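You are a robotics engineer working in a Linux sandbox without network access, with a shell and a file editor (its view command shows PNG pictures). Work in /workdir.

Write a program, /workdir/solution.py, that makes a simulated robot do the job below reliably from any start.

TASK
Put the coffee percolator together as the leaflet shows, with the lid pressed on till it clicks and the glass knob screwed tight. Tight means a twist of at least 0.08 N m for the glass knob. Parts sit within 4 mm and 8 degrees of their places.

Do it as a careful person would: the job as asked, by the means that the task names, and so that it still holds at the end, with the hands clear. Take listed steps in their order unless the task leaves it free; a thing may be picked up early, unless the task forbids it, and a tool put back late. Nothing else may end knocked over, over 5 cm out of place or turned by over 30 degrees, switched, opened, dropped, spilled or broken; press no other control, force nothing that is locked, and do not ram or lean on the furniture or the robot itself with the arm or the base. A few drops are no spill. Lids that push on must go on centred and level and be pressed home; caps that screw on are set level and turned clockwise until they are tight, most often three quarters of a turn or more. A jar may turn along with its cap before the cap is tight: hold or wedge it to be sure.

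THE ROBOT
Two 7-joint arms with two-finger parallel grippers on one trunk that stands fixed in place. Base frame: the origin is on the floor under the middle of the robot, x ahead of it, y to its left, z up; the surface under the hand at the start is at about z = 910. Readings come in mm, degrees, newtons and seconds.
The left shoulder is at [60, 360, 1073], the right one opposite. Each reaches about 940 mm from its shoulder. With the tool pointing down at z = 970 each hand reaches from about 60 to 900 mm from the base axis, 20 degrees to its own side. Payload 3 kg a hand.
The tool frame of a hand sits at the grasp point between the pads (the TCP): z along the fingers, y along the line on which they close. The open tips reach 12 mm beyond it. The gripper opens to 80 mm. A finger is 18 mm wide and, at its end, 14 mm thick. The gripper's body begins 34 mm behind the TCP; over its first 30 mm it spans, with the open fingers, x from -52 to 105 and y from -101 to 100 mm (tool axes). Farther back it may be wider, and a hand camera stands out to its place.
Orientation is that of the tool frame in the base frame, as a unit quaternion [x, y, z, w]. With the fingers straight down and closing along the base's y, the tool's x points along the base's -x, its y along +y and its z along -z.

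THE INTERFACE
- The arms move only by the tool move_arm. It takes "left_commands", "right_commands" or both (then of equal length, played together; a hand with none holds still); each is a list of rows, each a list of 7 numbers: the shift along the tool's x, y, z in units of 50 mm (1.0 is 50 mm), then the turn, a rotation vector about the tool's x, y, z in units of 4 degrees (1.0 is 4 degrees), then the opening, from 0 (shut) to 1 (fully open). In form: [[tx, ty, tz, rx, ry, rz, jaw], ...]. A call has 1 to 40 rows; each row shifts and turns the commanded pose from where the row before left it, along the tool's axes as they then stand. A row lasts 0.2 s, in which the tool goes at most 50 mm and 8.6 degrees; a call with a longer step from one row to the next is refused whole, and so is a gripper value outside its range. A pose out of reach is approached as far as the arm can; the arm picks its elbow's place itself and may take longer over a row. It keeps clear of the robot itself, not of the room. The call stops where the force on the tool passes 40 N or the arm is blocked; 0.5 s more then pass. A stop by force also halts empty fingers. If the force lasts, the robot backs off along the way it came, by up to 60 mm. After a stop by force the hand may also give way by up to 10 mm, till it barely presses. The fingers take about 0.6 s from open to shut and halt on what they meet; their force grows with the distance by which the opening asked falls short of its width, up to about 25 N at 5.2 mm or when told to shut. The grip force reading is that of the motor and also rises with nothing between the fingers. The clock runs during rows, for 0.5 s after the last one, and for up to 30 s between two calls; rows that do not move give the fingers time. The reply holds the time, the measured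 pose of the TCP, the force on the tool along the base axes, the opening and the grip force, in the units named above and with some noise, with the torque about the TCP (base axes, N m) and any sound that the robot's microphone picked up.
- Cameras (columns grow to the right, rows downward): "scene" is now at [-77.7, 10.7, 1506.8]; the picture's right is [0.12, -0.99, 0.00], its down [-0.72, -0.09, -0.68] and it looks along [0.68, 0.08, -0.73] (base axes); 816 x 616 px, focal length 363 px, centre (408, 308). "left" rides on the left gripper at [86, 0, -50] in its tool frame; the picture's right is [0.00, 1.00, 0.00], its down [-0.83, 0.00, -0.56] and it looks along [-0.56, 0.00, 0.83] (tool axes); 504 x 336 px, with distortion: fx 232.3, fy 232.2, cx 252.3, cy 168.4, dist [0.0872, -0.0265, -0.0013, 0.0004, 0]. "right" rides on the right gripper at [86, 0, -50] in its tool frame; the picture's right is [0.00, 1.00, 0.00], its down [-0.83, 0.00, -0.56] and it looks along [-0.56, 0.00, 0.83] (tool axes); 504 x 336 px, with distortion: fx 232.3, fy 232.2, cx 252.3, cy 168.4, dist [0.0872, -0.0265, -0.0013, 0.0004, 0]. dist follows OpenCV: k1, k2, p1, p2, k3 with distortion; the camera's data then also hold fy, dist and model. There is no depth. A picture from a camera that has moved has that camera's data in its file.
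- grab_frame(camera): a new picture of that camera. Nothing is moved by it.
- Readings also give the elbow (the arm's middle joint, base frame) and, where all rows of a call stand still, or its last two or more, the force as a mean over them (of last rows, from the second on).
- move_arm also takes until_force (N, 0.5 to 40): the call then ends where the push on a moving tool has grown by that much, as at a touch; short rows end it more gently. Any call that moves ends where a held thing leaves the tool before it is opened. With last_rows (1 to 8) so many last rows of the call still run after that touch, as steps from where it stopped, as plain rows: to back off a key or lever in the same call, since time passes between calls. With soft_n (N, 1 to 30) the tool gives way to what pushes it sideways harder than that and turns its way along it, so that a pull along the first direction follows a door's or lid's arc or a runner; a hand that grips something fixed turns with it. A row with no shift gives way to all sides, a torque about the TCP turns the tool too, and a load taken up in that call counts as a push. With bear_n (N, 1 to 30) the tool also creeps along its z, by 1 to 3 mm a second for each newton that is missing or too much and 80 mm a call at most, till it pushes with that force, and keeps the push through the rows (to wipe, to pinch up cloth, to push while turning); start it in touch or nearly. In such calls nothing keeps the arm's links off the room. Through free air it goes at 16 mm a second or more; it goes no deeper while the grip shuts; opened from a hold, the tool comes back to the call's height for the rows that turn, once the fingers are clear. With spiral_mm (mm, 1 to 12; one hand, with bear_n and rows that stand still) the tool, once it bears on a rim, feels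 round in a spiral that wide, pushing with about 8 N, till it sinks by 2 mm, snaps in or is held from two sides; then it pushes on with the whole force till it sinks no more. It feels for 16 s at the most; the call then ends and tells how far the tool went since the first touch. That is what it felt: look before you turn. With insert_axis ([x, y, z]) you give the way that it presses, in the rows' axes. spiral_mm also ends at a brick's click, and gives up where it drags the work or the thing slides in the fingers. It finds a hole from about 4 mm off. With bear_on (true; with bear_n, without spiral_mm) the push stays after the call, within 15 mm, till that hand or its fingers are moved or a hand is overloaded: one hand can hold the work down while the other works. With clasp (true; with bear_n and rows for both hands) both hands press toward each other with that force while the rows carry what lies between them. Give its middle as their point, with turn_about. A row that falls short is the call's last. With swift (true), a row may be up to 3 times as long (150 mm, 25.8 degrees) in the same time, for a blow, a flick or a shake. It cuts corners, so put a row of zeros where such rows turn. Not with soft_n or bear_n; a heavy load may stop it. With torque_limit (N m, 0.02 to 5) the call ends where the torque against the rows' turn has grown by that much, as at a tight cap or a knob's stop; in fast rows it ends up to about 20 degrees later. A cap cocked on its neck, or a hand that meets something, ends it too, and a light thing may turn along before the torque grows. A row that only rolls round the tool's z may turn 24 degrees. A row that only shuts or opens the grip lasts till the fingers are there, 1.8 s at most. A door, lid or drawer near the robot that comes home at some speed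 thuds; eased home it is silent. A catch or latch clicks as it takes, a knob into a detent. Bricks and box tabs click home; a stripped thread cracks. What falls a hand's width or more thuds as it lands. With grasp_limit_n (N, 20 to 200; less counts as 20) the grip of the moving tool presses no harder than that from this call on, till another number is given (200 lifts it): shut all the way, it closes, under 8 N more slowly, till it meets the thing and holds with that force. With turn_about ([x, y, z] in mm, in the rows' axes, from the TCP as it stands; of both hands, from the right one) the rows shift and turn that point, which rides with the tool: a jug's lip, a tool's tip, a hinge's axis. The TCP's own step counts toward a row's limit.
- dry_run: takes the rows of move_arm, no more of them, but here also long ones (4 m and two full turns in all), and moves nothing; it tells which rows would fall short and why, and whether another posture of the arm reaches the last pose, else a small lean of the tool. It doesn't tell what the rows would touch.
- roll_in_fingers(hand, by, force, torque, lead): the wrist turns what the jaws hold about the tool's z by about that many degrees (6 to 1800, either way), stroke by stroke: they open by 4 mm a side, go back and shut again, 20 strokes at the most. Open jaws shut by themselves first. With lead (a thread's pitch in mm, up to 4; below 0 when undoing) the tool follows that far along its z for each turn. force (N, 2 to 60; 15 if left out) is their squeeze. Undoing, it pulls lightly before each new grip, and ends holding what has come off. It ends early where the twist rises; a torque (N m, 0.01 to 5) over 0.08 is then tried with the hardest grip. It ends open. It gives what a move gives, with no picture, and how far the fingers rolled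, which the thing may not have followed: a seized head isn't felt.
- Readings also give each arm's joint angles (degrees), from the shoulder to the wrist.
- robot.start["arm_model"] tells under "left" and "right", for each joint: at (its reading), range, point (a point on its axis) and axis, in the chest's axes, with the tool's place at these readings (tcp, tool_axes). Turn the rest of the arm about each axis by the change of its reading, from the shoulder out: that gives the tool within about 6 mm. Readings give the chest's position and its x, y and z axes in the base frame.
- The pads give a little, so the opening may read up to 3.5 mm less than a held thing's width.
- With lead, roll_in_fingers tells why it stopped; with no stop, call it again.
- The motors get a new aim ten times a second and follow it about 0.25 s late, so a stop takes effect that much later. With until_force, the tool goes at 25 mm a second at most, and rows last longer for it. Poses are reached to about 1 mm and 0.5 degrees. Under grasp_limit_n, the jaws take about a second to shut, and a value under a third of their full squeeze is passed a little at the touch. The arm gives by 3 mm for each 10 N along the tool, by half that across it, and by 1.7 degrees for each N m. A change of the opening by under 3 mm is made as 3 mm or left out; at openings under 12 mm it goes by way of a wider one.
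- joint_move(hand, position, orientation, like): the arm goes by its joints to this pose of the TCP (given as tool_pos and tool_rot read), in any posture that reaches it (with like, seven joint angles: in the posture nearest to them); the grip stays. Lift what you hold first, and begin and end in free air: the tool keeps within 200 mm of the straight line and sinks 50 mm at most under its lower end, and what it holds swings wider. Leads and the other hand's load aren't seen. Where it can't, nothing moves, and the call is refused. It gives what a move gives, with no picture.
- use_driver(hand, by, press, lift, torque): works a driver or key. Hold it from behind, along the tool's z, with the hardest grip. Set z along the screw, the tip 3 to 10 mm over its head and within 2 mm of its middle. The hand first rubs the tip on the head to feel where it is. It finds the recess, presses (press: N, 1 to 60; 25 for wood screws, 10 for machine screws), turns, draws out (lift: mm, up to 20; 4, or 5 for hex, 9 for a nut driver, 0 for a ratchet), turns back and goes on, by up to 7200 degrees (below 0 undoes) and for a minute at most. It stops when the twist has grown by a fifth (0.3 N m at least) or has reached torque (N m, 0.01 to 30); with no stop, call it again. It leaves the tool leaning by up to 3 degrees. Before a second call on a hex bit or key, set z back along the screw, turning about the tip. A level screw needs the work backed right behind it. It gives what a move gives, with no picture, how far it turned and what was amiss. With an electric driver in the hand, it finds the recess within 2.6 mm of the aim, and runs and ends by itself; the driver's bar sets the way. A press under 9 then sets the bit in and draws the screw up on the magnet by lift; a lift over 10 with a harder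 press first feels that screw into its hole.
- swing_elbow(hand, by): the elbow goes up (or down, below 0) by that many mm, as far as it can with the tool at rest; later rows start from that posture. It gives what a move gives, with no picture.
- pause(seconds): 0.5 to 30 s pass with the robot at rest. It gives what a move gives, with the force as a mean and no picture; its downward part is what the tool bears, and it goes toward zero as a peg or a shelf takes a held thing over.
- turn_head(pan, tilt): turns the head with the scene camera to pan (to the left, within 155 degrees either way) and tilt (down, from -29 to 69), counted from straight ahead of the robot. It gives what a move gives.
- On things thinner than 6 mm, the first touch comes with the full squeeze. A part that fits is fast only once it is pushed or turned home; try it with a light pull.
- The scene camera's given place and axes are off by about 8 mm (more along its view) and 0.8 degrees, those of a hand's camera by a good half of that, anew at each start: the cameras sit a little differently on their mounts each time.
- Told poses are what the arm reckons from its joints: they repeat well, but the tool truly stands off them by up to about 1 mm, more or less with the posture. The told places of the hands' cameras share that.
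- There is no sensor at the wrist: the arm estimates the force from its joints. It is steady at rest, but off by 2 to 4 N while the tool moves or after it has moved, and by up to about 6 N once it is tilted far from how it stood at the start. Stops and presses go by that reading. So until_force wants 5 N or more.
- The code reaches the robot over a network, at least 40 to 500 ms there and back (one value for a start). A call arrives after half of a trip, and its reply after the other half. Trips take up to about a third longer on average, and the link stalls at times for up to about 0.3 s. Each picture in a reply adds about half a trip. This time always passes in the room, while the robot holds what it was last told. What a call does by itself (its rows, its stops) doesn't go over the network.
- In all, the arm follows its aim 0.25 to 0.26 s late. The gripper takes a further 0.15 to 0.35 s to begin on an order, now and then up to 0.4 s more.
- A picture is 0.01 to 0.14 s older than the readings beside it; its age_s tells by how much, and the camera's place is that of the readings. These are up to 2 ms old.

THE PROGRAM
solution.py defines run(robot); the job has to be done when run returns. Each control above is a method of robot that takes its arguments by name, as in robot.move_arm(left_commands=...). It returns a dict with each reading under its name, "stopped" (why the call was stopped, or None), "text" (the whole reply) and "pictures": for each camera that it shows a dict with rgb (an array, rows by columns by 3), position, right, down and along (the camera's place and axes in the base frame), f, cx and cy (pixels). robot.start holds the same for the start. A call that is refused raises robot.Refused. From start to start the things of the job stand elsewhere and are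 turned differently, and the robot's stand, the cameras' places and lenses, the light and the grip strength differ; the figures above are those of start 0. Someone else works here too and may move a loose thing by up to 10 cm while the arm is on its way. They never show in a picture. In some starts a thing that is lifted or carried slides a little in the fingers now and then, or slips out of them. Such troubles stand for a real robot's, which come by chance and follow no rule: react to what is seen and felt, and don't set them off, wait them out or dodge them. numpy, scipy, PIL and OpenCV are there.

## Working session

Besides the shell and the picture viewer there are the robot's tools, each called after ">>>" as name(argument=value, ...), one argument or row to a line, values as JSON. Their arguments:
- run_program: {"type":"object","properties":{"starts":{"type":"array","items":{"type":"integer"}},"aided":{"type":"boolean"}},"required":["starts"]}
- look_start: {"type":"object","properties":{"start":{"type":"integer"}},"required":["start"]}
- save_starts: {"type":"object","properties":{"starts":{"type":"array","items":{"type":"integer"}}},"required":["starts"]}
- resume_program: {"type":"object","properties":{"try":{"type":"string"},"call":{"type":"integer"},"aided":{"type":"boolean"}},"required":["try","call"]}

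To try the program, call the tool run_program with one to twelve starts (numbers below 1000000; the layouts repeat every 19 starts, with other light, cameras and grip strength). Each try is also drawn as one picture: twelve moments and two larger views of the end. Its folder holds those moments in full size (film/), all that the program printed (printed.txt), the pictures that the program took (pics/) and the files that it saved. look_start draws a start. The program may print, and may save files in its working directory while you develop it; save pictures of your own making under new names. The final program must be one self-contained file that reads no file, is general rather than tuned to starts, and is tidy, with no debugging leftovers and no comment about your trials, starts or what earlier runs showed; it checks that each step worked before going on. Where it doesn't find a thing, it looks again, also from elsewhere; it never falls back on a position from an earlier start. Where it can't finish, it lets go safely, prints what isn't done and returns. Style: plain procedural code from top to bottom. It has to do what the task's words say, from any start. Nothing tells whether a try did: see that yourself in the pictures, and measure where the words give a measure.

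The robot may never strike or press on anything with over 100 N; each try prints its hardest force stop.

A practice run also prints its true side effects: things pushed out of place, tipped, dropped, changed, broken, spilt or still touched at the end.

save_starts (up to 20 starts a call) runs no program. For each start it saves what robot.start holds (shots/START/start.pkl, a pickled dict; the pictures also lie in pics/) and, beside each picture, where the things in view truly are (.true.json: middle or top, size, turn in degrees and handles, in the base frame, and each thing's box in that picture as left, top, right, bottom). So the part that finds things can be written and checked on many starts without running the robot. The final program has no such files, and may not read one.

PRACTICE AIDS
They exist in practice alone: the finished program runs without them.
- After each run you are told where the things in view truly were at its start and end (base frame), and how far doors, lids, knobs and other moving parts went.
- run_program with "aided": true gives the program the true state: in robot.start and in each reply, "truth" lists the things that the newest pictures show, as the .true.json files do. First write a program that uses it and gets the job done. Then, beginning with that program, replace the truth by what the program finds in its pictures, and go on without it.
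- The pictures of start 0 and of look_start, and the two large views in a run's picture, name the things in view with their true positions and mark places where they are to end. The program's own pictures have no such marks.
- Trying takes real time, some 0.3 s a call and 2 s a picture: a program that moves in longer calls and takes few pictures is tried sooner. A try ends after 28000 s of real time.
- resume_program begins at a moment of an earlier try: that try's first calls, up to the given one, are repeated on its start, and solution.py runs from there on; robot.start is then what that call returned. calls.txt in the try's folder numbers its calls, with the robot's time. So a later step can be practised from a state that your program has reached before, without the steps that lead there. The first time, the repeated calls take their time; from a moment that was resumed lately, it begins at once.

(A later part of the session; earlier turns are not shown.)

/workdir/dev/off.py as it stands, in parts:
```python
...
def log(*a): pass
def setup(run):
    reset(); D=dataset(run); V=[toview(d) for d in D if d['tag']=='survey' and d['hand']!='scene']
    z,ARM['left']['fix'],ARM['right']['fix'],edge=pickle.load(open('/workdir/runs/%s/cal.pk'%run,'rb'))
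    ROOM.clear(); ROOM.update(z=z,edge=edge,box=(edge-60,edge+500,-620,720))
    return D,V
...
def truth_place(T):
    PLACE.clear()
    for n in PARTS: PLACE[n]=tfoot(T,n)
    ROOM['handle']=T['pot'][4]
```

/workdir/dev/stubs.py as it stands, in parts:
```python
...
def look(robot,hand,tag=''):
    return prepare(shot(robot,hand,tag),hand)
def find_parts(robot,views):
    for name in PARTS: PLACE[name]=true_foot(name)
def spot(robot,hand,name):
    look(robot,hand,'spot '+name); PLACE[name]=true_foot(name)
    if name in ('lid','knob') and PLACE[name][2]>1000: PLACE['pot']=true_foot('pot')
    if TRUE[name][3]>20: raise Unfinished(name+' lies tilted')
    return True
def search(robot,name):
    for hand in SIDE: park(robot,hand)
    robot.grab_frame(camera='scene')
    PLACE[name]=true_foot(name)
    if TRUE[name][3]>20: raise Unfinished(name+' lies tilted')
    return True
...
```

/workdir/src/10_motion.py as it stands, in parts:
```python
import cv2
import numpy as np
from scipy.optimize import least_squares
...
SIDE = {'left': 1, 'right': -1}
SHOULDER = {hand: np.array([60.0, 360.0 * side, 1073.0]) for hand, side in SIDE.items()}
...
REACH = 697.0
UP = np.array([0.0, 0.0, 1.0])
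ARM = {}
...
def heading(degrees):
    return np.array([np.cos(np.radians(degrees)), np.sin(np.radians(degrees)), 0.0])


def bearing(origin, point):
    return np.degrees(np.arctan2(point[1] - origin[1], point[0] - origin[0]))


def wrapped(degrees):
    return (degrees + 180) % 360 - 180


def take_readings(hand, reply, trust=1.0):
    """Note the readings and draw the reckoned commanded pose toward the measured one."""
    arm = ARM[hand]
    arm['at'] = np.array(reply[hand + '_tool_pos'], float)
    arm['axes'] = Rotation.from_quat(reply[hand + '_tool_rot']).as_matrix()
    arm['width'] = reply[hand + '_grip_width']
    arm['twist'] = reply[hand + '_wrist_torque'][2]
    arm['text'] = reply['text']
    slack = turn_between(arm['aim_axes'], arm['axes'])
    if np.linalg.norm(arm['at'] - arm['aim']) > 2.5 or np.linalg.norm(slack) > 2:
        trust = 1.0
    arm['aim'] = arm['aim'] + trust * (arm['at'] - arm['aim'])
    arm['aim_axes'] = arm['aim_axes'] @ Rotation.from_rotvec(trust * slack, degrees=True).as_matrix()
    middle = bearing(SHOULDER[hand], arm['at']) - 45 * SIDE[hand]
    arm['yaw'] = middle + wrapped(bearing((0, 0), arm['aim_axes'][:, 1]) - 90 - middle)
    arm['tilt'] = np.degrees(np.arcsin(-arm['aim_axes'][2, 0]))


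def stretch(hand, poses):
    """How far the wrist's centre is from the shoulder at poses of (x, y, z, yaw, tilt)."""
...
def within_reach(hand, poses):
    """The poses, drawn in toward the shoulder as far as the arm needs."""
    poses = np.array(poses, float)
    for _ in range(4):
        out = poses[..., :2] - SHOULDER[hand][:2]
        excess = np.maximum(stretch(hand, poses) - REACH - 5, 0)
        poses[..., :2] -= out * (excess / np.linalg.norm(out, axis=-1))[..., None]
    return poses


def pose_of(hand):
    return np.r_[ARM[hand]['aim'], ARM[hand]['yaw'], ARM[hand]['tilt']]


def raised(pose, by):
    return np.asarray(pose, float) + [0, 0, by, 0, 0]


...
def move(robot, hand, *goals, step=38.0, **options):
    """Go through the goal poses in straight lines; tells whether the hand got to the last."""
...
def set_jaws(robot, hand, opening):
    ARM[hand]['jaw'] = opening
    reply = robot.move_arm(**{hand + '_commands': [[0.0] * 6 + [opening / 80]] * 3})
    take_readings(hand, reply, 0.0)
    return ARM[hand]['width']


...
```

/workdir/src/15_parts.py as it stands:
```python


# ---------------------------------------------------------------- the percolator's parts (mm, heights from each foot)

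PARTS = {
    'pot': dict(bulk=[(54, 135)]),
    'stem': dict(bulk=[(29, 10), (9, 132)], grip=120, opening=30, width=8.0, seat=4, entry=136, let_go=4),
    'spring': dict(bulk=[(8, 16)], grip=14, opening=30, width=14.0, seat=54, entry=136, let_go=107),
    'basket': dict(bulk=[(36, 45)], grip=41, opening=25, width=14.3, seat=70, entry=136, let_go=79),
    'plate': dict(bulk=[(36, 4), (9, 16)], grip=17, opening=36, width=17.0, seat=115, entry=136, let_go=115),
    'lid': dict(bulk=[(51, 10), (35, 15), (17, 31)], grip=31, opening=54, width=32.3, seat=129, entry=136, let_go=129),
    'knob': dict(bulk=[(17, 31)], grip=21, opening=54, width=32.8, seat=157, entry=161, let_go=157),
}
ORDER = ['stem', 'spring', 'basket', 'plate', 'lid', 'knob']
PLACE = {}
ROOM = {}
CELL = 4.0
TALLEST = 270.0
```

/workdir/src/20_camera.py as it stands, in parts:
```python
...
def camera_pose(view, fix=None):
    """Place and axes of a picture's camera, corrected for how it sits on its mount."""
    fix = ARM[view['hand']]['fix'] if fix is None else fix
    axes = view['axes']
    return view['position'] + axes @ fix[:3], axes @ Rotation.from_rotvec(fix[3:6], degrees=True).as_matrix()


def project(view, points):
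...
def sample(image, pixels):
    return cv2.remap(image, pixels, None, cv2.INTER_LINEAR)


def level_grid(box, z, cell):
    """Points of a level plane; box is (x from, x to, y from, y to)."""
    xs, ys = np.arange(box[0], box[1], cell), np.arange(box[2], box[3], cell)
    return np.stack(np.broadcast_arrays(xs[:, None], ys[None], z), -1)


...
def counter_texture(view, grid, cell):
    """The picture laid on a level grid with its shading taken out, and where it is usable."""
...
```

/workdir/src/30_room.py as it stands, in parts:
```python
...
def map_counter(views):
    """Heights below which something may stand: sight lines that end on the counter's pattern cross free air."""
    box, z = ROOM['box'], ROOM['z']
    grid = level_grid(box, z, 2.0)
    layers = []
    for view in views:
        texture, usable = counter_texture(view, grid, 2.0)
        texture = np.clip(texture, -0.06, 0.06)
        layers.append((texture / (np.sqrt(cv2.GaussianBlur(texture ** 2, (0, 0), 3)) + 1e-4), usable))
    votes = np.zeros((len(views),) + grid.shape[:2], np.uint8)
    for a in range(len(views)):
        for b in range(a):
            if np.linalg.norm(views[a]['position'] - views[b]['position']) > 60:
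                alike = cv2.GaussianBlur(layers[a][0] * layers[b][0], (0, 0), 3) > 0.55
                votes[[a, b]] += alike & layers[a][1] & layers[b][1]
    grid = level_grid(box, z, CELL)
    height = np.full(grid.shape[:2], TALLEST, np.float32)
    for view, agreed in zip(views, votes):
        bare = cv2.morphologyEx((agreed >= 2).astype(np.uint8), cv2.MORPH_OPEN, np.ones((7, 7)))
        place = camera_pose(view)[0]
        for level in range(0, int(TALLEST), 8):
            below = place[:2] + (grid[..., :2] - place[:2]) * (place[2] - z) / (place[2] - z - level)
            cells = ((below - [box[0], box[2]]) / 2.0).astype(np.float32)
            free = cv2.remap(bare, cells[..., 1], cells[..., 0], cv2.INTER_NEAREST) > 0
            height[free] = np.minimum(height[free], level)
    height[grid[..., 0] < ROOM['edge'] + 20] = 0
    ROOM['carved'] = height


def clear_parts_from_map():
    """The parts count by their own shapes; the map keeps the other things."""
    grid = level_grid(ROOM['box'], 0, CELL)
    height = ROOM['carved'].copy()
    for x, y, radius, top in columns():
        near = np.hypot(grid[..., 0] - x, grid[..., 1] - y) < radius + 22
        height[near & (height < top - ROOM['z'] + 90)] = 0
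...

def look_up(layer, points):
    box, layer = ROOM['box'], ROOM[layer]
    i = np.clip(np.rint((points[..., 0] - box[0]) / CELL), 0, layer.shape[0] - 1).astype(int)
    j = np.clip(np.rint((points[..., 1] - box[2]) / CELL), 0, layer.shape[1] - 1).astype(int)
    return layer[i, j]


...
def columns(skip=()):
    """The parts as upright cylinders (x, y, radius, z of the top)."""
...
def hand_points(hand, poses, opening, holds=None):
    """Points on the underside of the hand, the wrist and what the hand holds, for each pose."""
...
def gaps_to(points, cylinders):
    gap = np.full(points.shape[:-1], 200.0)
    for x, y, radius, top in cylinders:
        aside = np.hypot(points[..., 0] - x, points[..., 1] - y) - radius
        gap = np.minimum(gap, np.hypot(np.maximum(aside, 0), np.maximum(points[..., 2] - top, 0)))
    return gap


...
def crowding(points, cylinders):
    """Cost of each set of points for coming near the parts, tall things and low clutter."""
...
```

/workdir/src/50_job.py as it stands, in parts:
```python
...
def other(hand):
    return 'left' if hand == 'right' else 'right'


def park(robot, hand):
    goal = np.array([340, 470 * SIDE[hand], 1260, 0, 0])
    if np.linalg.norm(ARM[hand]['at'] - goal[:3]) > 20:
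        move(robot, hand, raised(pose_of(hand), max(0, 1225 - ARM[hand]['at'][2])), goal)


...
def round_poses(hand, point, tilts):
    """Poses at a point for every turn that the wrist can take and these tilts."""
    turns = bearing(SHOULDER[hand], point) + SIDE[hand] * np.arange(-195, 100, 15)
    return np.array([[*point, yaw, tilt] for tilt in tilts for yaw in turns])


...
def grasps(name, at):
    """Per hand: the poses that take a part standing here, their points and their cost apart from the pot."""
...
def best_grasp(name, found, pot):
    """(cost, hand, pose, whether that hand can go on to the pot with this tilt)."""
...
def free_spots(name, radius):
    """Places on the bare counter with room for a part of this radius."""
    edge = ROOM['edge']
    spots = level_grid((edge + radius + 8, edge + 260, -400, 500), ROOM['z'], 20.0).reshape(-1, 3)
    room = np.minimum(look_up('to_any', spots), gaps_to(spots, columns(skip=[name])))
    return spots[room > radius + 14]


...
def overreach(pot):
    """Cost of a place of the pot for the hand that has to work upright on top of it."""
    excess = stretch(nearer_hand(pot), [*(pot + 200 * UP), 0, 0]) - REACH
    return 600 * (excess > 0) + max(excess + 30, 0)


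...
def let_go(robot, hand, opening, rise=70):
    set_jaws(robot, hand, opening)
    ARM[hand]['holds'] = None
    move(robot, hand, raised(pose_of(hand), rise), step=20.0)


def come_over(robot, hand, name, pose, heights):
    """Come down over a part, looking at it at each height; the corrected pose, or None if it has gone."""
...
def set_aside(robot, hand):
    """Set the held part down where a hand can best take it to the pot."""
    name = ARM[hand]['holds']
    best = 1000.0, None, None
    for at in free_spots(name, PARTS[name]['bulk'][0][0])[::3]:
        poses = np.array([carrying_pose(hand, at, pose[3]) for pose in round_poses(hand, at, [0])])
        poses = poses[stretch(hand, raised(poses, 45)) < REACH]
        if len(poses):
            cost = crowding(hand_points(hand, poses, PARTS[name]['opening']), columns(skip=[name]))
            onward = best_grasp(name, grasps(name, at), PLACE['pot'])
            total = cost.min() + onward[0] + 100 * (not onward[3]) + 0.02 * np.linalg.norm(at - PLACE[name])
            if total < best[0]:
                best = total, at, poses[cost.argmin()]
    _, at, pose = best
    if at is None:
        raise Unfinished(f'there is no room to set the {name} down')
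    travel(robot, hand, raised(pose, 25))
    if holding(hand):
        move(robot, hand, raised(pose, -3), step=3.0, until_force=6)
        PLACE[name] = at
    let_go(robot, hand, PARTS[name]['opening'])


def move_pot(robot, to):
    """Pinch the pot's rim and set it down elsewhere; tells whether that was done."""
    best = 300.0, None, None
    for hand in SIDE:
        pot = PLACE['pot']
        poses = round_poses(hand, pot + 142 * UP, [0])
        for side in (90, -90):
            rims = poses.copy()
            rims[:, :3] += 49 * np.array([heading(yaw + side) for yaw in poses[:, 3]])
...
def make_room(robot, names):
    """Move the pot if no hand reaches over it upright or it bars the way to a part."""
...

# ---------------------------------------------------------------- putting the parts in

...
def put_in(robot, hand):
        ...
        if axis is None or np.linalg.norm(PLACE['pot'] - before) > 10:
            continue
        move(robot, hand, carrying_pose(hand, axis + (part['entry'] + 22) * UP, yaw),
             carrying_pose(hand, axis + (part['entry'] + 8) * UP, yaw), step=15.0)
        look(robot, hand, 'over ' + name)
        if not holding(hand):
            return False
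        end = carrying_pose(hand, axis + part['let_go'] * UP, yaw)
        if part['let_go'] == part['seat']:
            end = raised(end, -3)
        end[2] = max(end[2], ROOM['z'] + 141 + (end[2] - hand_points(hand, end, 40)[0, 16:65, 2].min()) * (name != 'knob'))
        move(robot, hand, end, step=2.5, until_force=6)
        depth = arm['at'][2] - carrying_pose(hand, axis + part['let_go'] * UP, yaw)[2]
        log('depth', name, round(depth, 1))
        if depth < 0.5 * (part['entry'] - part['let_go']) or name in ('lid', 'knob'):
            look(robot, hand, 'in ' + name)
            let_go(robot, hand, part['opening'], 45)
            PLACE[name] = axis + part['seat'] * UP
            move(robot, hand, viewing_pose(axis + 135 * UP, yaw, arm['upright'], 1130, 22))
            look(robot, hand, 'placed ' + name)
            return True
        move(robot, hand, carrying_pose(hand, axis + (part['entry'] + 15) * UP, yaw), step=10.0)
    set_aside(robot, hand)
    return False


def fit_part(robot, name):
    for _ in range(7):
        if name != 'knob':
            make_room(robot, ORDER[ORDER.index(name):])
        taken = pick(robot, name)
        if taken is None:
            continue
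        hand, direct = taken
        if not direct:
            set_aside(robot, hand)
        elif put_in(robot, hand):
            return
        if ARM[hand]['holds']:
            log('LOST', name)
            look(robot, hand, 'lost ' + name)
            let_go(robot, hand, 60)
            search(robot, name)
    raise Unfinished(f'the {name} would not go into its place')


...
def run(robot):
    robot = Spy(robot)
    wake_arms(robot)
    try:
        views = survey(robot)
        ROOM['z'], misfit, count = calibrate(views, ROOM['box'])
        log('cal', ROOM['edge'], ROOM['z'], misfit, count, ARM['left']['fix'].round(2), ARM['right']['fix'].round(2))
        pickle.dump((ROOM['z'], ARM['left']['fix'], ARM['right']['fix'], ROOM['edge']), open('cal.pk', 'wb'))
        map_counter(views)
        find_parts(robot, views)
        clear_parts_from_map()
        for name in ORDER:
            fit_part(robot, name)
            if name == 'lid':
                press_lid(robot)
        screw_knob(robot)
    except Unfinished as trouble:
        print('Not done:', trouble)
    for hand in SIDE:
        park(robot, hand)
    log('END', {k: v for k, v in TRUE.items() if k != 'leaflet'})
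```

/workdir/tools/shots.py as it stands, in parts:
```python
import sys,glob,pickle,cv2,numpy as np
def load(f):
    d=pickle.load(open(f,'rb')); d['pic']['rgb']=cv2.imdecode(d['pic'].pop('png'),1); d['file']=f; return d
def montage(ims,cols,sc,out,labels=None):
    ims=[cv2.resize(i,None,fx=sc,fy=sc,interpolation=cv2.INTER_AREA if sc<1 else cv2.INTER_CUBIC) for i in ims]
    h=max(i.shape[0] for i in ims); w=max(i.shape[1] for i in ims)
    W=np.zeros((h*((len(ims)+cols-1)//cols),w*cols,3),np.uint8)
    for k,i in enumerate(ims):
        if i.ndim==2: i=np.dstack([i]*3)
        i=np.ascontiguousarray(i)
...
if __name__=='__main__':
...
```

```bash
cd /workdir && grep -h "^inhand" runs/013*/log.txt | cut -c1-80 | awk 'NR%1==0' | tr -s ' ' | paste - - - | cut -c1-200; python - <<'E'
s=open('src/30_room.py').read()
a=s.index("    grid = level_grid(box, z, CELL)\n    height = np.full"); b=s.index("def look_up")
s=s[:a]+'''    grid = level_grid(box, z, CELL)
    height, confirmed = np.full(grid.shape[:2], 100, np.float32), 0
    for view, agreed in zip(views, votes):
        bare = cv2.morphologyEx((agreed >= 2).astype(np.uint8), cv2.MORPH_OPEN, np.ones((7, 7)))
        confirmed = confirmed + bare[::2, ::2]
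        place = camera_pose(view)[0]
        for level in range(0, 100, 8):
            below = place[:2] + (grid[..., :2] - place[:2]) * (place[2] - z) / (place[2] - z - level)
            cells = ((below - [box[0], box[2]]) / 2.0).astype(np.float32)
            free = cv2.remap(bare, cells[..., 1], cells[..., 0], cv2.INTER_NEAREST) > 0
            height[free] = np.minimum(height[free], level)
    taken = (confirmed < 2) & (grid[..., 0] > ROOM['edge'] + 20) & (gaps_to(grid, columns()) > 18)
    taken = cv2.morphologyEx(taken.astype(np.uint8), cv2.MORPH_OPEN, np.ones((4, 4)))
    tall = cv2.morphologyEx(cv2.morphologyEx(taken, cv2.MORPH_CLOSE, np.ones((6, 6))), cv2.MORPH_OPEN, np.ones((25, 25)))
    ROOM['to_any'] = CELL * cv2.distanceTransform(1 - taken, cv2.DIST_L2, 5)
    ROOM['to_tall'] = CELL * cv2.distanceTransform(1 - tall, cv2.DIST_L2, 5)
    ROOM['low'] = cv2.GaussianBlur(cv2.dilate(height * taken, np.ones((5, 5))), (0, 0), 1.5)


'''+s[b:]
s=s.replace('''"""Heights below which something may stand: sight lines that end on the counter's pattern cross free air."""''','''"""Map the other things: where views agree on the counter's pattern, it is bare and their sight lines are free."""''')
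open('src/30_room.py','w').write(s)
s=open('src/50_job.py').read()
s=s.replace("        map_counter(views)\n        find_parts(robot, views)\n        clear_parts_from_map()\n","        find_parts(robot, views)\n        map_counter(views)\n")
a=s.index("def move_pot"); b=s.index("# ---------------------------------------------------------------- putting the parts in")
s=s[:a]+'''def rim_grasp(to):
    """(cost, hand, pose) of the best pinch of the pot's rim for taking it to this place."""
    pot = PLACE['pot']
    best = 1000.0, None, None
    for hand in SIDE:
        for side in (90, -90):
            poses = round_poses(hand, pot + 135 * UP, [0])
            poses[:, :3] += 49 * np.array([heading(yaw + side) for yaw in poses[:, 3]])
            cost = 1000.0 * (np.abs(wrapped(2 * (poses[:, 3] + side - ROOM['handle']))) < 50)
            for ends in (poses, poses + np.r_[to - pot, 0, 0]):
                turn = np.abs(ends[:, 3] - bearing(SHOULDER[hand], ends[0]) + 45 * SIDE[hand])
                cost += crowding(hand_points(hand, ends, 24), columns(skip=PARTS_IN + ['pot']))
                cost += 1000 * ((stretch(hand, raised(ends, 25)) > REACH + 3) | (turn > 152))
                cost += 0.005 * stretch(hand, ends)
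            if cost.min() < best[0]:
                best = cost.min(), hand, poses[cost.argmin()]
    return best


def way_is_free(start, end):
    """Whether the pot, its handle and its spout pass everything on the straight way."""
    way = np.linspace(start, end, 12)
    cylinders = columns(skip=PARTS_IN + ['pot'])
    gaps = [gaps_to(way, cylinders) - 54, look_up('to_any', way) - 56, look_up('to_tall', way) - 110]
    gaps += [gaps_to(way + out * heading(ROOM['handle']) + 35 * UP, cylinders) - 18 for out in (-80, 80)]
    return all(gap.min() >= min(gap[0] - 3, 8) for gap in gaps)


def better_pot_place(names):
    """Where to move the pot if no hand reaches over it upright or it bars the way to a part; else None."""
    pot = PLACE['pot']
    found = {name: grasps(name, PLACE[name]) for name in names}

    def trouble(at):
        return sum(best_grasp(name, found[name], at)[0] for name in names) + overreach(at)

    best = trouble(pot) - 120, None
    for at in free_spots('pot', 54):
        if np.linalg.norm(at - pot) < 220 and way_is_free(pot, at):
            cost = trouble(at) + 0.1 * np.linalg.norm(at - pot)
            if cost < best[0]:
                best = min(best, (cost + rim_grasp(at)[0], at), key=lambda option: option[0])
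    log('room', round(trouble(pot)), round(best[0]), best[1])
    return best[1]


def move_pot(robot, to):
    """Pinch the pot's rim and set it down at this place."""
    _, hand, pose = rim_grasp(to)
    park(robot, other(hand))
    set_jaws(robot, hand, 24)
    pose = come_over(robot, hand, 'pot', pose, (150, 60))
    if pose is None:
        return
    move(robot, hand, raised(pose, 25))
    shift = np.r_[to - PLACE['pot'], 0, 0]
    if move(robot, hand, pose, step=5.0, until_force=8) and 0.5 < set_jaws(robot, hand, 0) < 8:
        move(robot, hand, raised(pose, 6), raised(pose + shift, 6), raised(pose + shift, 1), step=10.0)
        PLACE['pot'] = PLACE['pot'] + (ARM[hand]['at'] - pose[:3]) * [1, 1, 0]
    let_go(robot, hand, 24, 110)
    spot(robot, hand, 'pot') or search(robot, 'pot')


'''+s[b:]
s=s.replace("""        if name != 'knob':
            make_room(robot, ORDER[ORDER.index(name):])
""","""        to = better_pot_place(ORDER[ORDER.index(name):]) if name != 'knob' else None
        if to is not None:
            move_pot(robot, to)
            continue
""").replace("for _ in range(7):","for _ in range(9):")
s=s.replace("            PLACE[name] = axis + part['seat'] * UP\n","            PLACE[name] = axis + part['seat'] * UP\n            PARTS_IN.append(name)\n")
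s=s.replace("""    spots = level_grid((edge + radius + 8, edge + 260, -400, 500), ROOM['z'], 20.0).reshape(-1, 3)
    room = np.minimum(look_up('to_any', spots), gaps_to(spots, columns(skip=[name])))
    return spots[room > radius + 14]""","""    spots = level_grid((edge + radius + 8, edge + 270 - radius, -400, 500), ROOM['z'], 15.0).reshape(-1, 3)
    room = np.minimum(look_up('to_any', spots), gaps_to(spots, columns(skip=PARTS_IN + [name])))
    return spots[room > radius + 12]""").replace("[0][0])[::3]","[0][0])[::5]")
s=s.replace("""        if part['let_go'] == part['seat']:
            end = raised(end, -3)
""","""        end = raised(end, 0.5 if name == 'knob' else -0.5)
""")
s=s.replace("""        for _ in range(4):
            reply = robot.roll_in_fingers(hand=hand, by=360, torque=0.14, lead=3)
            take_readings(hand, reply)
            look(robot, hand, 'rolled')
            if 'stopped' in reply['text']:
                break
""","""        for _ in range(6):
            if not ROOM['latched']:
                set_jaws(robot, hand, 0)
                before = pose_of(hand)
                reply = robot.move_arm(**{hand + '_commands': [[0.0] * 7] * 8}, bear_n=25)
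                take_readings(hand, reply)
                move(robot, hand, raised(pose_of(hand), 16))
                move(robot, hand, before)
                look(robot, hand, 'repressed')
            reply = robot.roll_in_fingers(hand=hand, by=360, torque=0.14, lead=3)
            take_readings(hand, reply)
            look(robot, hand, 'rolled')
            if 'rose' in reply['text'] and ROOM['latched']:
                break
""")
s=s.replace("""                move(robot, hand, raised(pose_of(hand), 16))
                move(robot, hand, before)
""","""                set_jaws(robot, hand, 54)
                move(robot, hand, raised(before, 16))
                move(robot, hand, before, step=5.0, until_force=8)
""")
s=s.replace("log('END', {","log('END', ROOM['latched'], {")
open('src/50_job.py','w').write(s)
s=open('src/15_parts.py').read().replace("ROOM = {}","PARTS_IN = []\nROOM = {'latched': False}")
open('src/15_parts.py','w').write(s)
s=open('src/10_motion.py').read().replace("    arm['text'] = reply['text']\n","""    arm['text'] = reply['text']
    for sound in re.findall(r'snap|pop', ' '.join(re.findall(r'heard:.*', reply['text']))):
        ROOM['latched'] = sound == 'snap'
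""").replace("import cv2\n","import re\n\nimport cv2\n")
open('src/10_motion.py','w').write(s)
E
cd dev; cat > t6.py <<'E'
from off import *
import warnings; warnings.simplefilter('ignore')
ims=[]
for run in sys.argv[1:]:
    D,V=setup(run); truth_place(V[-1]['d']['TRUE']); map_counter(V); PARTS_IN.clear()
    grid=level_grid(ROOM['box'],ROOM['z'],2.0)
    med=np.nan_to_num(np.nanmedian([np.where(counter_texture(v,grid,2)[1][...,None],sample(v['rgb'],project(v,grid)),np.nan) for v in V],0)).astype(np.uint8)
    up=lambda a:cv2.resize(a,med.shape[1::-1],interpolation=0)
    med[up(ROOM['to_any'])==4]=(0,0,255); med[up(ROOM['to_tall'])==4]=(255,0,0)
    ims+=[med]
    t=time.time(); out=run
    for k,n in enumerate(ORDER):
        to=better_pot_place(ORDER[k:]) if n!='knob' else None
        if to is not None: out+=' POT%s'%(to-PLACE['pot'])[:2].round(); PLACE['pot']=to
        c,h,p,d=best_grasp(n,grasps(n,PLACE[n]),PLACE['pot']); out+=' %s:%d%s%d%s'%(n[:3],c,h and h[0],p[4] if h else 0,'' if d else 'R')
        PLACE[n]=PLACE['pot']+PARTS[n]['seat']*UP; PARTS_IN.append(n)
    print(out,'over',round(overreach(PLACE['pot'])),round(time.time()-t,1))
montage(ims,2,1,'a.png')
E
python t6.py 013_start15 013_start14 013_start16 013_start1 013_start2 013_start8 012_start3 012_start8
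```

```text
inhand stem [ 0.3 -0. 120.3] [-4.000e-01 -1.000e-01 1.204e+02] tilt 0	inhand spring [-3.1 -0. 15.3] [-3.9 -0.3 15.3] tilt 0	inhand basket [ 0.3 -0. 40.7] [ 0.4 0.2 40.9] tilt 0
inhand plate [ 0.5 0. 17. ] [ 0.3 0.7 17.3] tilt 0	inhand lid [ 0.2 0. 31.6] [ 0.6 -0.5 31.8] tilt 0	inhand knob [-0.2 -0. 21.1] [-1. -0.1 20.6] tilt 1
inhand stem [-50.2 0. 112.2] [-49.9 -0. 112. ] tilt 0	inhand spring [-2.9 -0. 15.1] [-3.1 -0.6 14.1] tilt 0	inhand basket [-18.3 0. 40.3] [-17.8 -0.8 39.9] tilt 1
inhand plate [-4. -0. 17.5] [-4.6 0.1 21.4] tilt 1	inhand lid [-6.3 -0. 33. ] [-5.7 0.1 32.1] tilt 0	inhand knob [-5. -0. 22.2] [-5.1 -1. 22.1] tilt 0
inhand stem [-25.2 0. 119.2] [-24.2 -1. 119.4] tilt 0	inhand stem [-25.6 0. 118.2] [-25. -0.2 117.8] tilt 0	inhand stem [-25. 0. 118.4] [-2.450e+01 1.000e-01 1.176e+02] tilt 0
inhand spring [ 0. 0. 13.3] [ 0.9 0.1 13.4] tilt 0	inhand basket [ 0.1 0. 40.9] [ 1.2 -0.4 40.6] tilt 0	inhand plate [ 0.3 0. 17.3] [ 0.7 0. 16.9] tilt 0
inhand lid [ 0.1 -0. 31.3] [-0. 0.3 31.5] tilt 0	inhand knob [-9.5 0. 21.9] [-9.3 0.4 22.4] tilt 0	inhand stem [ -0.3 0. 119.9] [ -0.7 -0.3 120. ] tilt 0
inhand spring [-0.6 -0. 13.8] [ 0. 0.1 13.5] tilt 0	inhand basket [-0.4 0. 40.5] [-1. -0.2 40.4] tilt 0	inhand plate [-0.3 0. 17.3] [-0.3 0.3 16.2] tilt 0
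inhand lid [-0.4 -0. 32.1] [-0.4 0.2 31.9] tilt 0	inhand knob [-0.3 0. 21.7] [-0.1 -0.2 20.4] tilt 0	
013_start15 POT[-66. 145.] ste:10l0 spr:85l-36R bas:13l0 pla:13l-12 lid:50r0R kno:5l0 over 0 3.6
013_start14 POT[-30. -81.] ste:51l0R spr:9r0 bas:19r-24 pla:340r-24 lid:23r0 kno:13r-12 over 20 1.4
013_start16 ste:13r-12 spr:39l-24 bas:12l-12 pla:7r0 lid:6r0 kno:5r0 over 20 1.6
013_start1 ste:6l0 spr:14l-12 bas:5l0 pla:6r0 lid:4r0 kno:4r0 over 0 5.2
013_start2 ste:13l-12 spr:15l0 bas:5l0 pla:8l0 lid:51r0R kno:40l-24 over 18 3.0
013_start8 POT[-84. -42.] ste:6l0 spr:16l-12 bas:12l0 pla:7r0 lid:6r0 kno:5r0 over 0 2.7
012_start3 ste:4l0 spr:5l0 bas:6l0 pla:5r0 lid:4r0 kno:3r0 over 0 3.2
012_start8 POT[-84. -42.] ste:6l0 spr:16l-12 bas:12l0 pla:7r0 lid:6r0 kno:5r0 over 0 2.6
```

View /workdir/view/a.png

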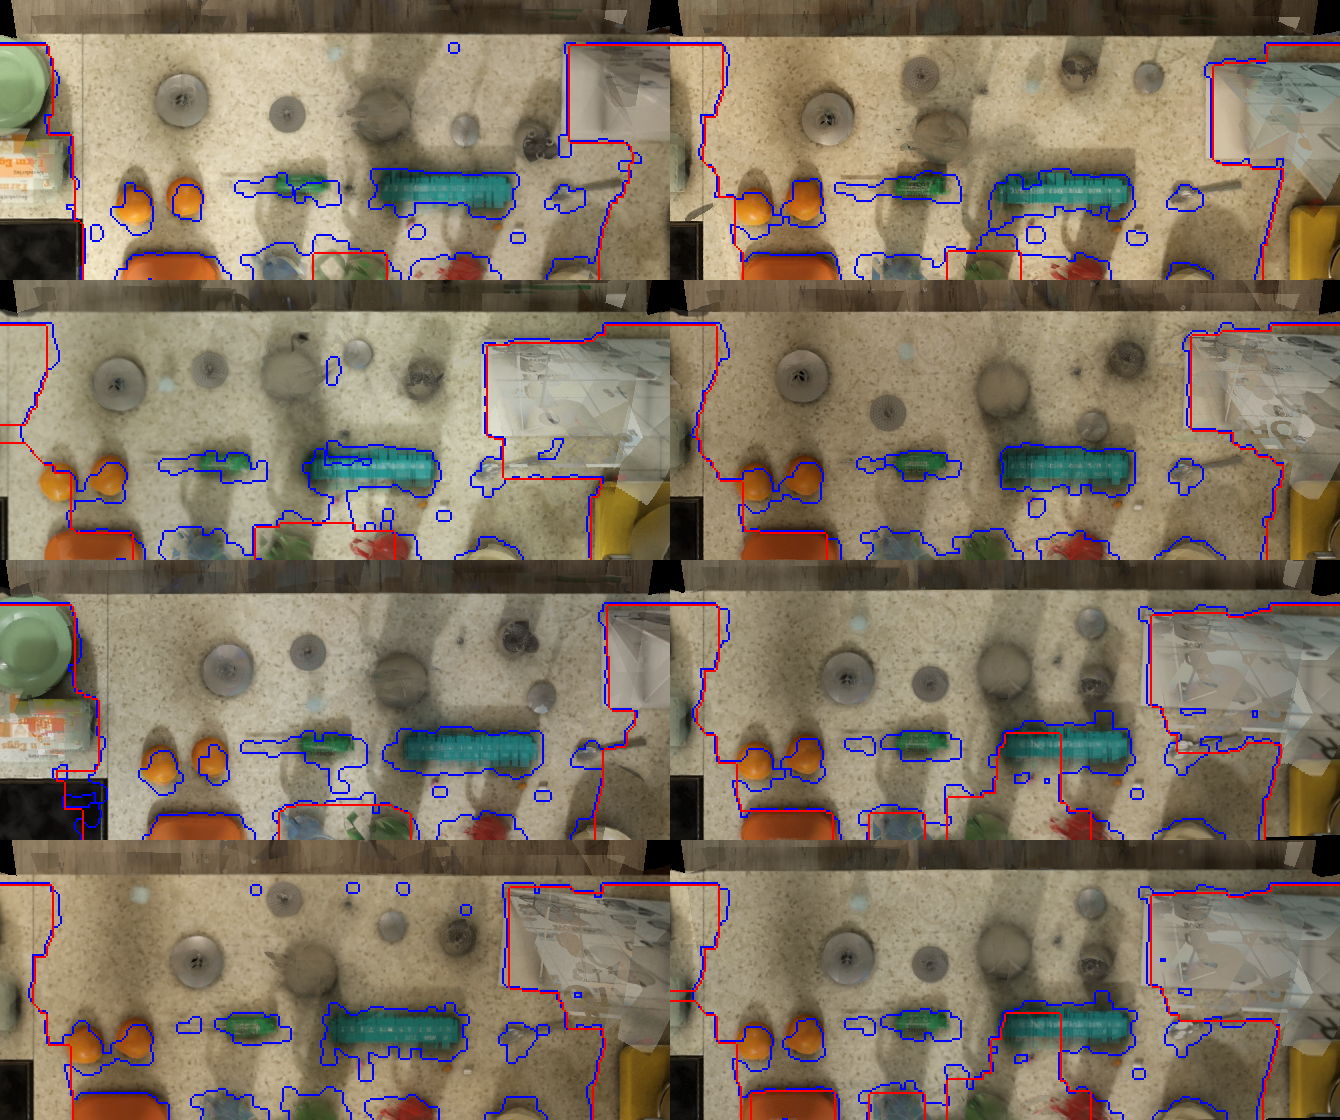

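```bash
cd /workdir && ls -la . src dev tools runs | head -100 && wc -l src/* dev/*.py && cat src/10_motion.py src/15_parts.py
```

```text
.:
total 84
drwxr-xr-x 10 agent agent  4096 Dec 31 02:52 .
drwxr-xr-x 22 root  root   4096 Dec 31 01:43 ..
-rw-r--r--  1 agent agent   219 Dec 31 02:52 build_aided.sh
drwxr-xr-x  2 agent agent  4096 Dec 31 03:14 dev
drwxr-xr-x  2 agent agent  4096 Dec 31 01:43 pics
drwxr-xr-x 22 agent agent  4096 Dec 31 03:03 runs
drwxr-xr-x 21 agent agent  4096 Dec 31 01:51 shots
-rw-r--r--  1 agent agent 39413 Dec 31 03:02 solution.py
drwxr-xr-x  2 agent agent  4096 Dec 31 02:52 src
drwxr-xr-x  3 agent agent  4096 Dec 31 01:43 start0
drwxr-xr-x  2 agent agent  4096 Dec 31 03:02 tools
drwxr-xr-x  2 agent agent  4096 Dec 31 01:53 view

dev:
total 100
drwxr-xr-x  2 agent agent 4096 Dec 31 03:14 .
drwxr-xr-x 10 agent agent 4096 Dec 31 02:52 ..
-rw-r--r--  1 agent agent 4455 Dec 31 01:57 cam.py
-rw-r--r--  1 agent agent 2095 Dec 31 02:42 devlib.py
-rw-r--r--  1 agent agent  540 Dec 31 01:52 e1.py
-rw-r--r--  1 agent agent 1441 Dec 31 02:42 e10.py
-rw-r--r--  1 agent agent 1785 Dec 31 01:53 e2.py
-rw-r--r--  1 agent agent 1853 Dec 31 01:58 e3.py
-rw-r--r--  1 agent agent 3378 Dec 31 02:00 e4.py
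-rw-r--r--  1 agent agent 1358 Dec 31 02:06 e5.py
-rw-r--r--  1 agent agent 1268 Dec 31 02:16 e6.py
-rw-r--r--  1 agent agent  833 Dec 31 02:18 e7.py
-rw-r--r--  1 agent agent 1030 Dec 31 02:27 e8.py
-rw-r--r--  1 agent agent 2137 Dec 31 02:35 e9.py
-rw-r--r--  1 agent agent 1833 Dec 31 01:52 lib0.py
-rw-r--r--  1 agent agent 2558 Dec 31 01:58 lib1.py
-rw-r--r--  1 agent agent 1320 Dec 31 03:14 off.py
-rw-r--r--  1 agent agent 1353 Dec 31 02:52 stubs.py
-rw-r--r--  1 agent agent  275 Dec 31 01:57 t1.py
-rw-r--r--  1 agent agent 2005 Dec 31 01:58 t2.py
-rw-r--r--  1 agent agent  749 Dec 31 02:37 t3.py
-rw-r--r--  1 agent agent  588 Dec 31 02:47 t4.py
-rw-r--r--  1 agent agent 2057 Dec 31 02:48 t5.py
-rw-r--r--  1 agent agent 1067 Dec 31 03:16 t6.py

runs:
total 88
drwxr-xr-x 22 agent agent 4096 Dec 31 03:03 .
drwxr-xr-x 10 agent agent 4096 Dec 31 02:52 ..
drwxr-xr-x  4 agent agent 4096 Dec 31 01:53 002_start0
drwxr-xr-x  4 agent agent 4096 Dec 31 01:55 003_start0
drwxr-xr-x  4 agent agent 4096 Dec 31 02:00 004_start0
drwxr-xr-x  4 agent agent 4096 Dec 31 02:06 005_start0
drwxr-xr-x  4 agent agent 4096 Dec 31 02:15 006_start0
drwxr-xr-x  4 agent agent 4096 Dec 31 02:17 007_start0
drwxr-xr-x  4 agent agent 4096 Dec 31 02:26 008_start0
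drwxr-xr-x  4 agent agent 4096 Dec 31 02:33 009_start0
drwxr-xr-x  4 agent agent 4096 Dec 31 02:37 010_start0
drwxr-xr-x  4 agent agent 4096 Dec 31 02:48 011_start12
drwxr-xr-x  4 agent agent 4096 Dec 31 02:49 011_start15
drwxr-xr-x  4 agent agent 4096 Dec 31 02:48 011_start4
drwxr-xr-x  4 agent agent 4096 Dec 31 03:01 012_start3
drwxr-xr-x  4 agent agent 4096 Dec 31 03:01 012_start8
drwxr-xr-x  4 agent agent 4096 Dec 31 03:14 013_start1
drwxr-xr-x  4 agent agent 4096 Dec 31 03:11 013_start14
drwxr-xr-x  4 agent agent 4096 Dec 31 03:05 013_start15
drwxr-xr-x  4 agent agent 4096 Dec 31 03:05 013_start16
drwxr-xr-x  4 agent agent 4096 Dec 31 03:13 013_start2
drwxr-xr-x  4 agent agent 4096 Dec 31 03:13 013_start8

src:
total 56
drwxr-xr-x  2 agent agent  4096 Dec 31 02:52 .
drwxr-xr-x 10 agent agent  4096 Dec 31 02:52 ..
-rw-r--r--  1 agent agent  5089 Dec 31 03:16 10_motion.py
-rw-r--r--  1 agent agent   948 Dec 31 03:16 15_parts.py
-rw-r--r--  1 agent agent  6026 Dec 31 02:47 20_camera.py
-rw-r--r--  1 agent agent  6272 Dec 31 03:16 30_room.py
-rw-r--r--  1 agent agent 18353 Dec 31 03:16 50_job.py

tools:
total 28
drwxr-xr-x  2 agent agent 4096 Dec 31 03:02 .
drwxr-xr-x 10 agent agent 4096 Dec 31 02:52 ..
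-rw-r--r--  1 agent agent  524 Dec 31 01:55 mont.py
-rw-r--r--  1 agent agent 1137 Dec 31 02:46 shots.py
-rw-r--r--  1 agent agent  223 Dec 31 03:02 sum.sh
-rw-r--r--  1 agent agent  850 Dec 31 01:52 tab.py
-rw-r--r--  1 agent agent  686 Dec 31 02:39 tab2.py
  126 src/10_motion.py
   19 src/15_parts.py
  122 src/20_camera.py
  126 src/30_room.py
  434 src/50_job.py
   86 dev/cam.py
   35 dev/devlib.py
   16 dev/e1.py
   22 dev/e10.py
   34 dev/e2.py
   38 dev/e3.py
   61 dev/e4.py
   28 dev/e5.py
   21 dev/e6.py
   19 dev/e7.py
   16 dev/e8.py
   37 dev/e9.py
   42 dev/lib0.py
   54 dev/lib1.py
   29 dev/off.py
   31 dev/stubs.py
    4 dev/t1.py
   31 dev/t2.py
   13 dev/t3.py
    8 dev/t4.py
   43 dev/t5.py
   18 dev/t6.py
 1513 total
import re

import cv2
import numpy as np
from scipy.optimize import least_squares
from scipy.spatial.transform import Rotation

COUNTER = 910.0
SIDE = {'left': 1, 'right': -1}
SHOULDER = {hand: np.array([60.0, 360.0 * side, 1073.0]) for hand, side in SIDE.items()}
CAMERA_IN_TOOL = np.array([86.0, 0.0, -50.0])
REACH = 697.0
UP = np.array([0.0, 0.0, 1.0])
ARM = {}


# ---------------------------------------------------------------- moving the arms

def tool_axes(yaw, tilt):
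    """Fingers down, the camera looking toward yaw; tilt swings the fingers toward yaw."""
    return Rotation.from_euler('ZY', [yaw, -tilt], degrees=True).as_matrix() @ np.diag([-1.0, 1.0, -1.0])


def turn_between(first, second):
    return Rotation.from_matrix(first.T @ second).as_rotvec(degrees=True)


def heading(degrees):
    return np.array([np.cos(np.radians(degrees)), np.sin(np.radians(degrees)), 0.0])


def bearing(origin, point):
    return np.degrees(np.arctan2(point[1] - origin[1], point[0] - origin[0]))


def wrapped(degrees):
    return (degrees + 180) % 360 - 180


def take_readings(hand, reply, trust=1.0):
    """Note the readings and draw the reckoned commanded pose toward the measured one."""
    arm = ARM[hand]
    arm['at'] = np.array(reply[hand + '_tool_pos'], float)
    arm['axes'] = Rotation.from_quat(reply[hand + '_tool_rot']).as_matrix()
    arm['width'] = reply[hand + '_grip_width']
    arm['twist'] = reply[hand + '_wrist_torque'][2]
    arm['text'] = reply['text']
    for sound in re.findall(r'snap|pop', ' '.join(re.findall(r'heard:.*', reply['text']))):
        ROOM['latched'] = sound == 'snap'
    slack = turn_between(arm['aim_axes'], arm['axes'])
    if np.linalg.norm(arm['at'] - arm['aim']) > 2.5 or np.linalg.norm(slack) > 2:
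        trust = 1.0
    arm['aim'] = arm['aim'] + trust * (arm['at'] - arm['aim'])
    arm['aim_axes'] = arm['aim_axes'] @ Rotation.from_rotvec(trust * slack, degrees=True).as_matrix()
    middle = bearing(SHOULDER[hand], arm['at']) - 45 * SIDE[hand]
    arm['yaw'] = middle + wrapped(bearing((0, 0), arm['aim_axes'][:, 1]) - 90 - middle)
    arm['tilt'] = np.degrees(np.arcsin(-arm['aim_axes'][2, 0]))


def stretch(hand, poses):
    """How far the wrist's centre is from the shoulder at poses of (x, y, z, yaw, tilt)."""
    poses = np.asarray(poses, float)
    yaw, tilt = np.radians(poses[..., 3]), np.radians(poses[..., 4])
    along = np.stack([np.cos(yaw) * np.sin(tilt), np.sin(yaw) * np.sin(tilt), -np.cos(tilt)], -1)
    back = SHOULDER[hand] - (poses[..., :3] - 207 * along)
    axial = (back * along).sum(-1)
    return np.hypot(axial, np.sqrt((back * back).sum(-1) - axial ** 2) - 88)


def within_reach(hand, poses):
    """The poses, drawn in toward the shoulder as far as the arm needs."""
    poses = np.array(poses, float)
    for _ in range(4):
        out = poses[..., :2] - SHOULDER[hand][:2]
        excess = np.maximum(stretch(hand, poses) - REACH - 5, 0)
        poses[..., :2] -= out * (excess / np.linalg.norm(out, axis=-1))[..., None]
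    return poses


def pose_of(hand):
    return np.r_[ARM[hand]['aim'], ARM[hand]['yaw'], ARM[hand]['tilt']]


def raised(pose, by):
    return np.asarray(pose, float) + [0, 0, by, 0, 0]


def line_to(hand, start, goal, step):
    count = int(max(np.linalg.norm((goal - start)[:3]) / step, np.linalg.norm((goal - start)[3:]) / 6.5)) + 1
    return within_reach(hand, np.linspace(start, goal, count + 1)[1:])


def move(robot, hand, *goals, step=38.0, **options):
    """Go through the goal poses in straight lines; tells whether the hand got to the last."""
    arm = ARM[hand]
    corners = [pose_of(hand)] + [np.asarray(goal, float) for goal in goals]
    poses = np.concatenate([line_to(hand, a, b, step) for a, b in zip(corners, corners[1:])])
    for first in range(0, len(poses), 39):
        rows = []
        for pose in poses[first:first + 39]:
            shift = (pose[:3] - arm['aim']) @ arm['aim_axes']
            shift /= max(1, np.linalg.norm(shift) / 49)
            turn = turn_between(arm['aim_axes'], tool_axes(*pose[3:]))
            turn /= max(1, np.linalg.norm(turn) / 8.5)
            rows.append([*(shift / 50), *(turn / 4), arm['jaw'] / 80])
            arm['aim'] = arm['aim'] + arm['aim_axes'] @ shift
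            arm['aim_axes'] = arm['aim_axes'] @ Rotation.from_rotvec(turn, degrees=True).as_matrix()
        rows.append([0] * 6 + [arm['jaw'] / 80])
        reply = robot.move_arm(**{hand + '_commands': np.array(rows, float).tolist()}, **options)
        take_readings(hand, reply, 1.0 if reply['stopped'] else 0.25)
        if reply['stopped'] or np.linalg.norm(arm['at'] - pose[:3]) > 4:
            return False
    return True


def set_jaws(robot, hand, opening):
    ARM[hand]['jaw'] = opening
    reply = robot.move_arm(**{hand + '_commands': [[0.0] * 6 + [opening / 80]] * 3})
    take_readings(hand, reply, 0.0)
    return ARM[hand]['width']


def wake_arms(robot):
    for hand in SIDE:
        ARM[hand] = dict(aim=np.zeros(3), aim_axes=np.eye(3), jaw=80.0, holds=None, fix=np.zeros(6))
        take_readings(hand, robot.start)


# ---------------------------------------------------------------- the percolator's parts (mm, heights from each foot)

PARTS = {
    'pot': dict(bulk=[(54, 135)]),
    'stem': dict(bulk=[(29, 10), (9, 132)], grip=120, opening=30, width=8.0, seat=4, entry=136, let_go=4),
    'spring': dict(bulk=[(8, 16)], grip=14, opening=30, width=14.0, seat=54, entry=136, let_go=107),
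    'basket': dict(bulk=[(36, 45)], grip=41, opening=25, width=14.3, seat=70, entry=136, let_go=79),
    'plate': dict(bulk=[(36, 4), (9, 16)], grip=17, opening=36, width=17.0, seat=115, entry=136, let_go=115),
    'lid': dict(bulk=[(51, 10), (35, 15), (17, 31)], grip=31, opening=54, width=32.3, seat=129, entry=136, let_go=129),
    'knob': dict(bulk=[(17, 31)], grip=21, opening=54, width=32.8, seat=157, entry=161, let_go=157),
}
ORDER = ['stem', 'spring', 'basket', 'plate', 'lid', 'knob']
PLACE = {}
PARTS_IN = []
ROOM = {'latched': False}
CELL = 4.0
TALLEST = 270.0
```

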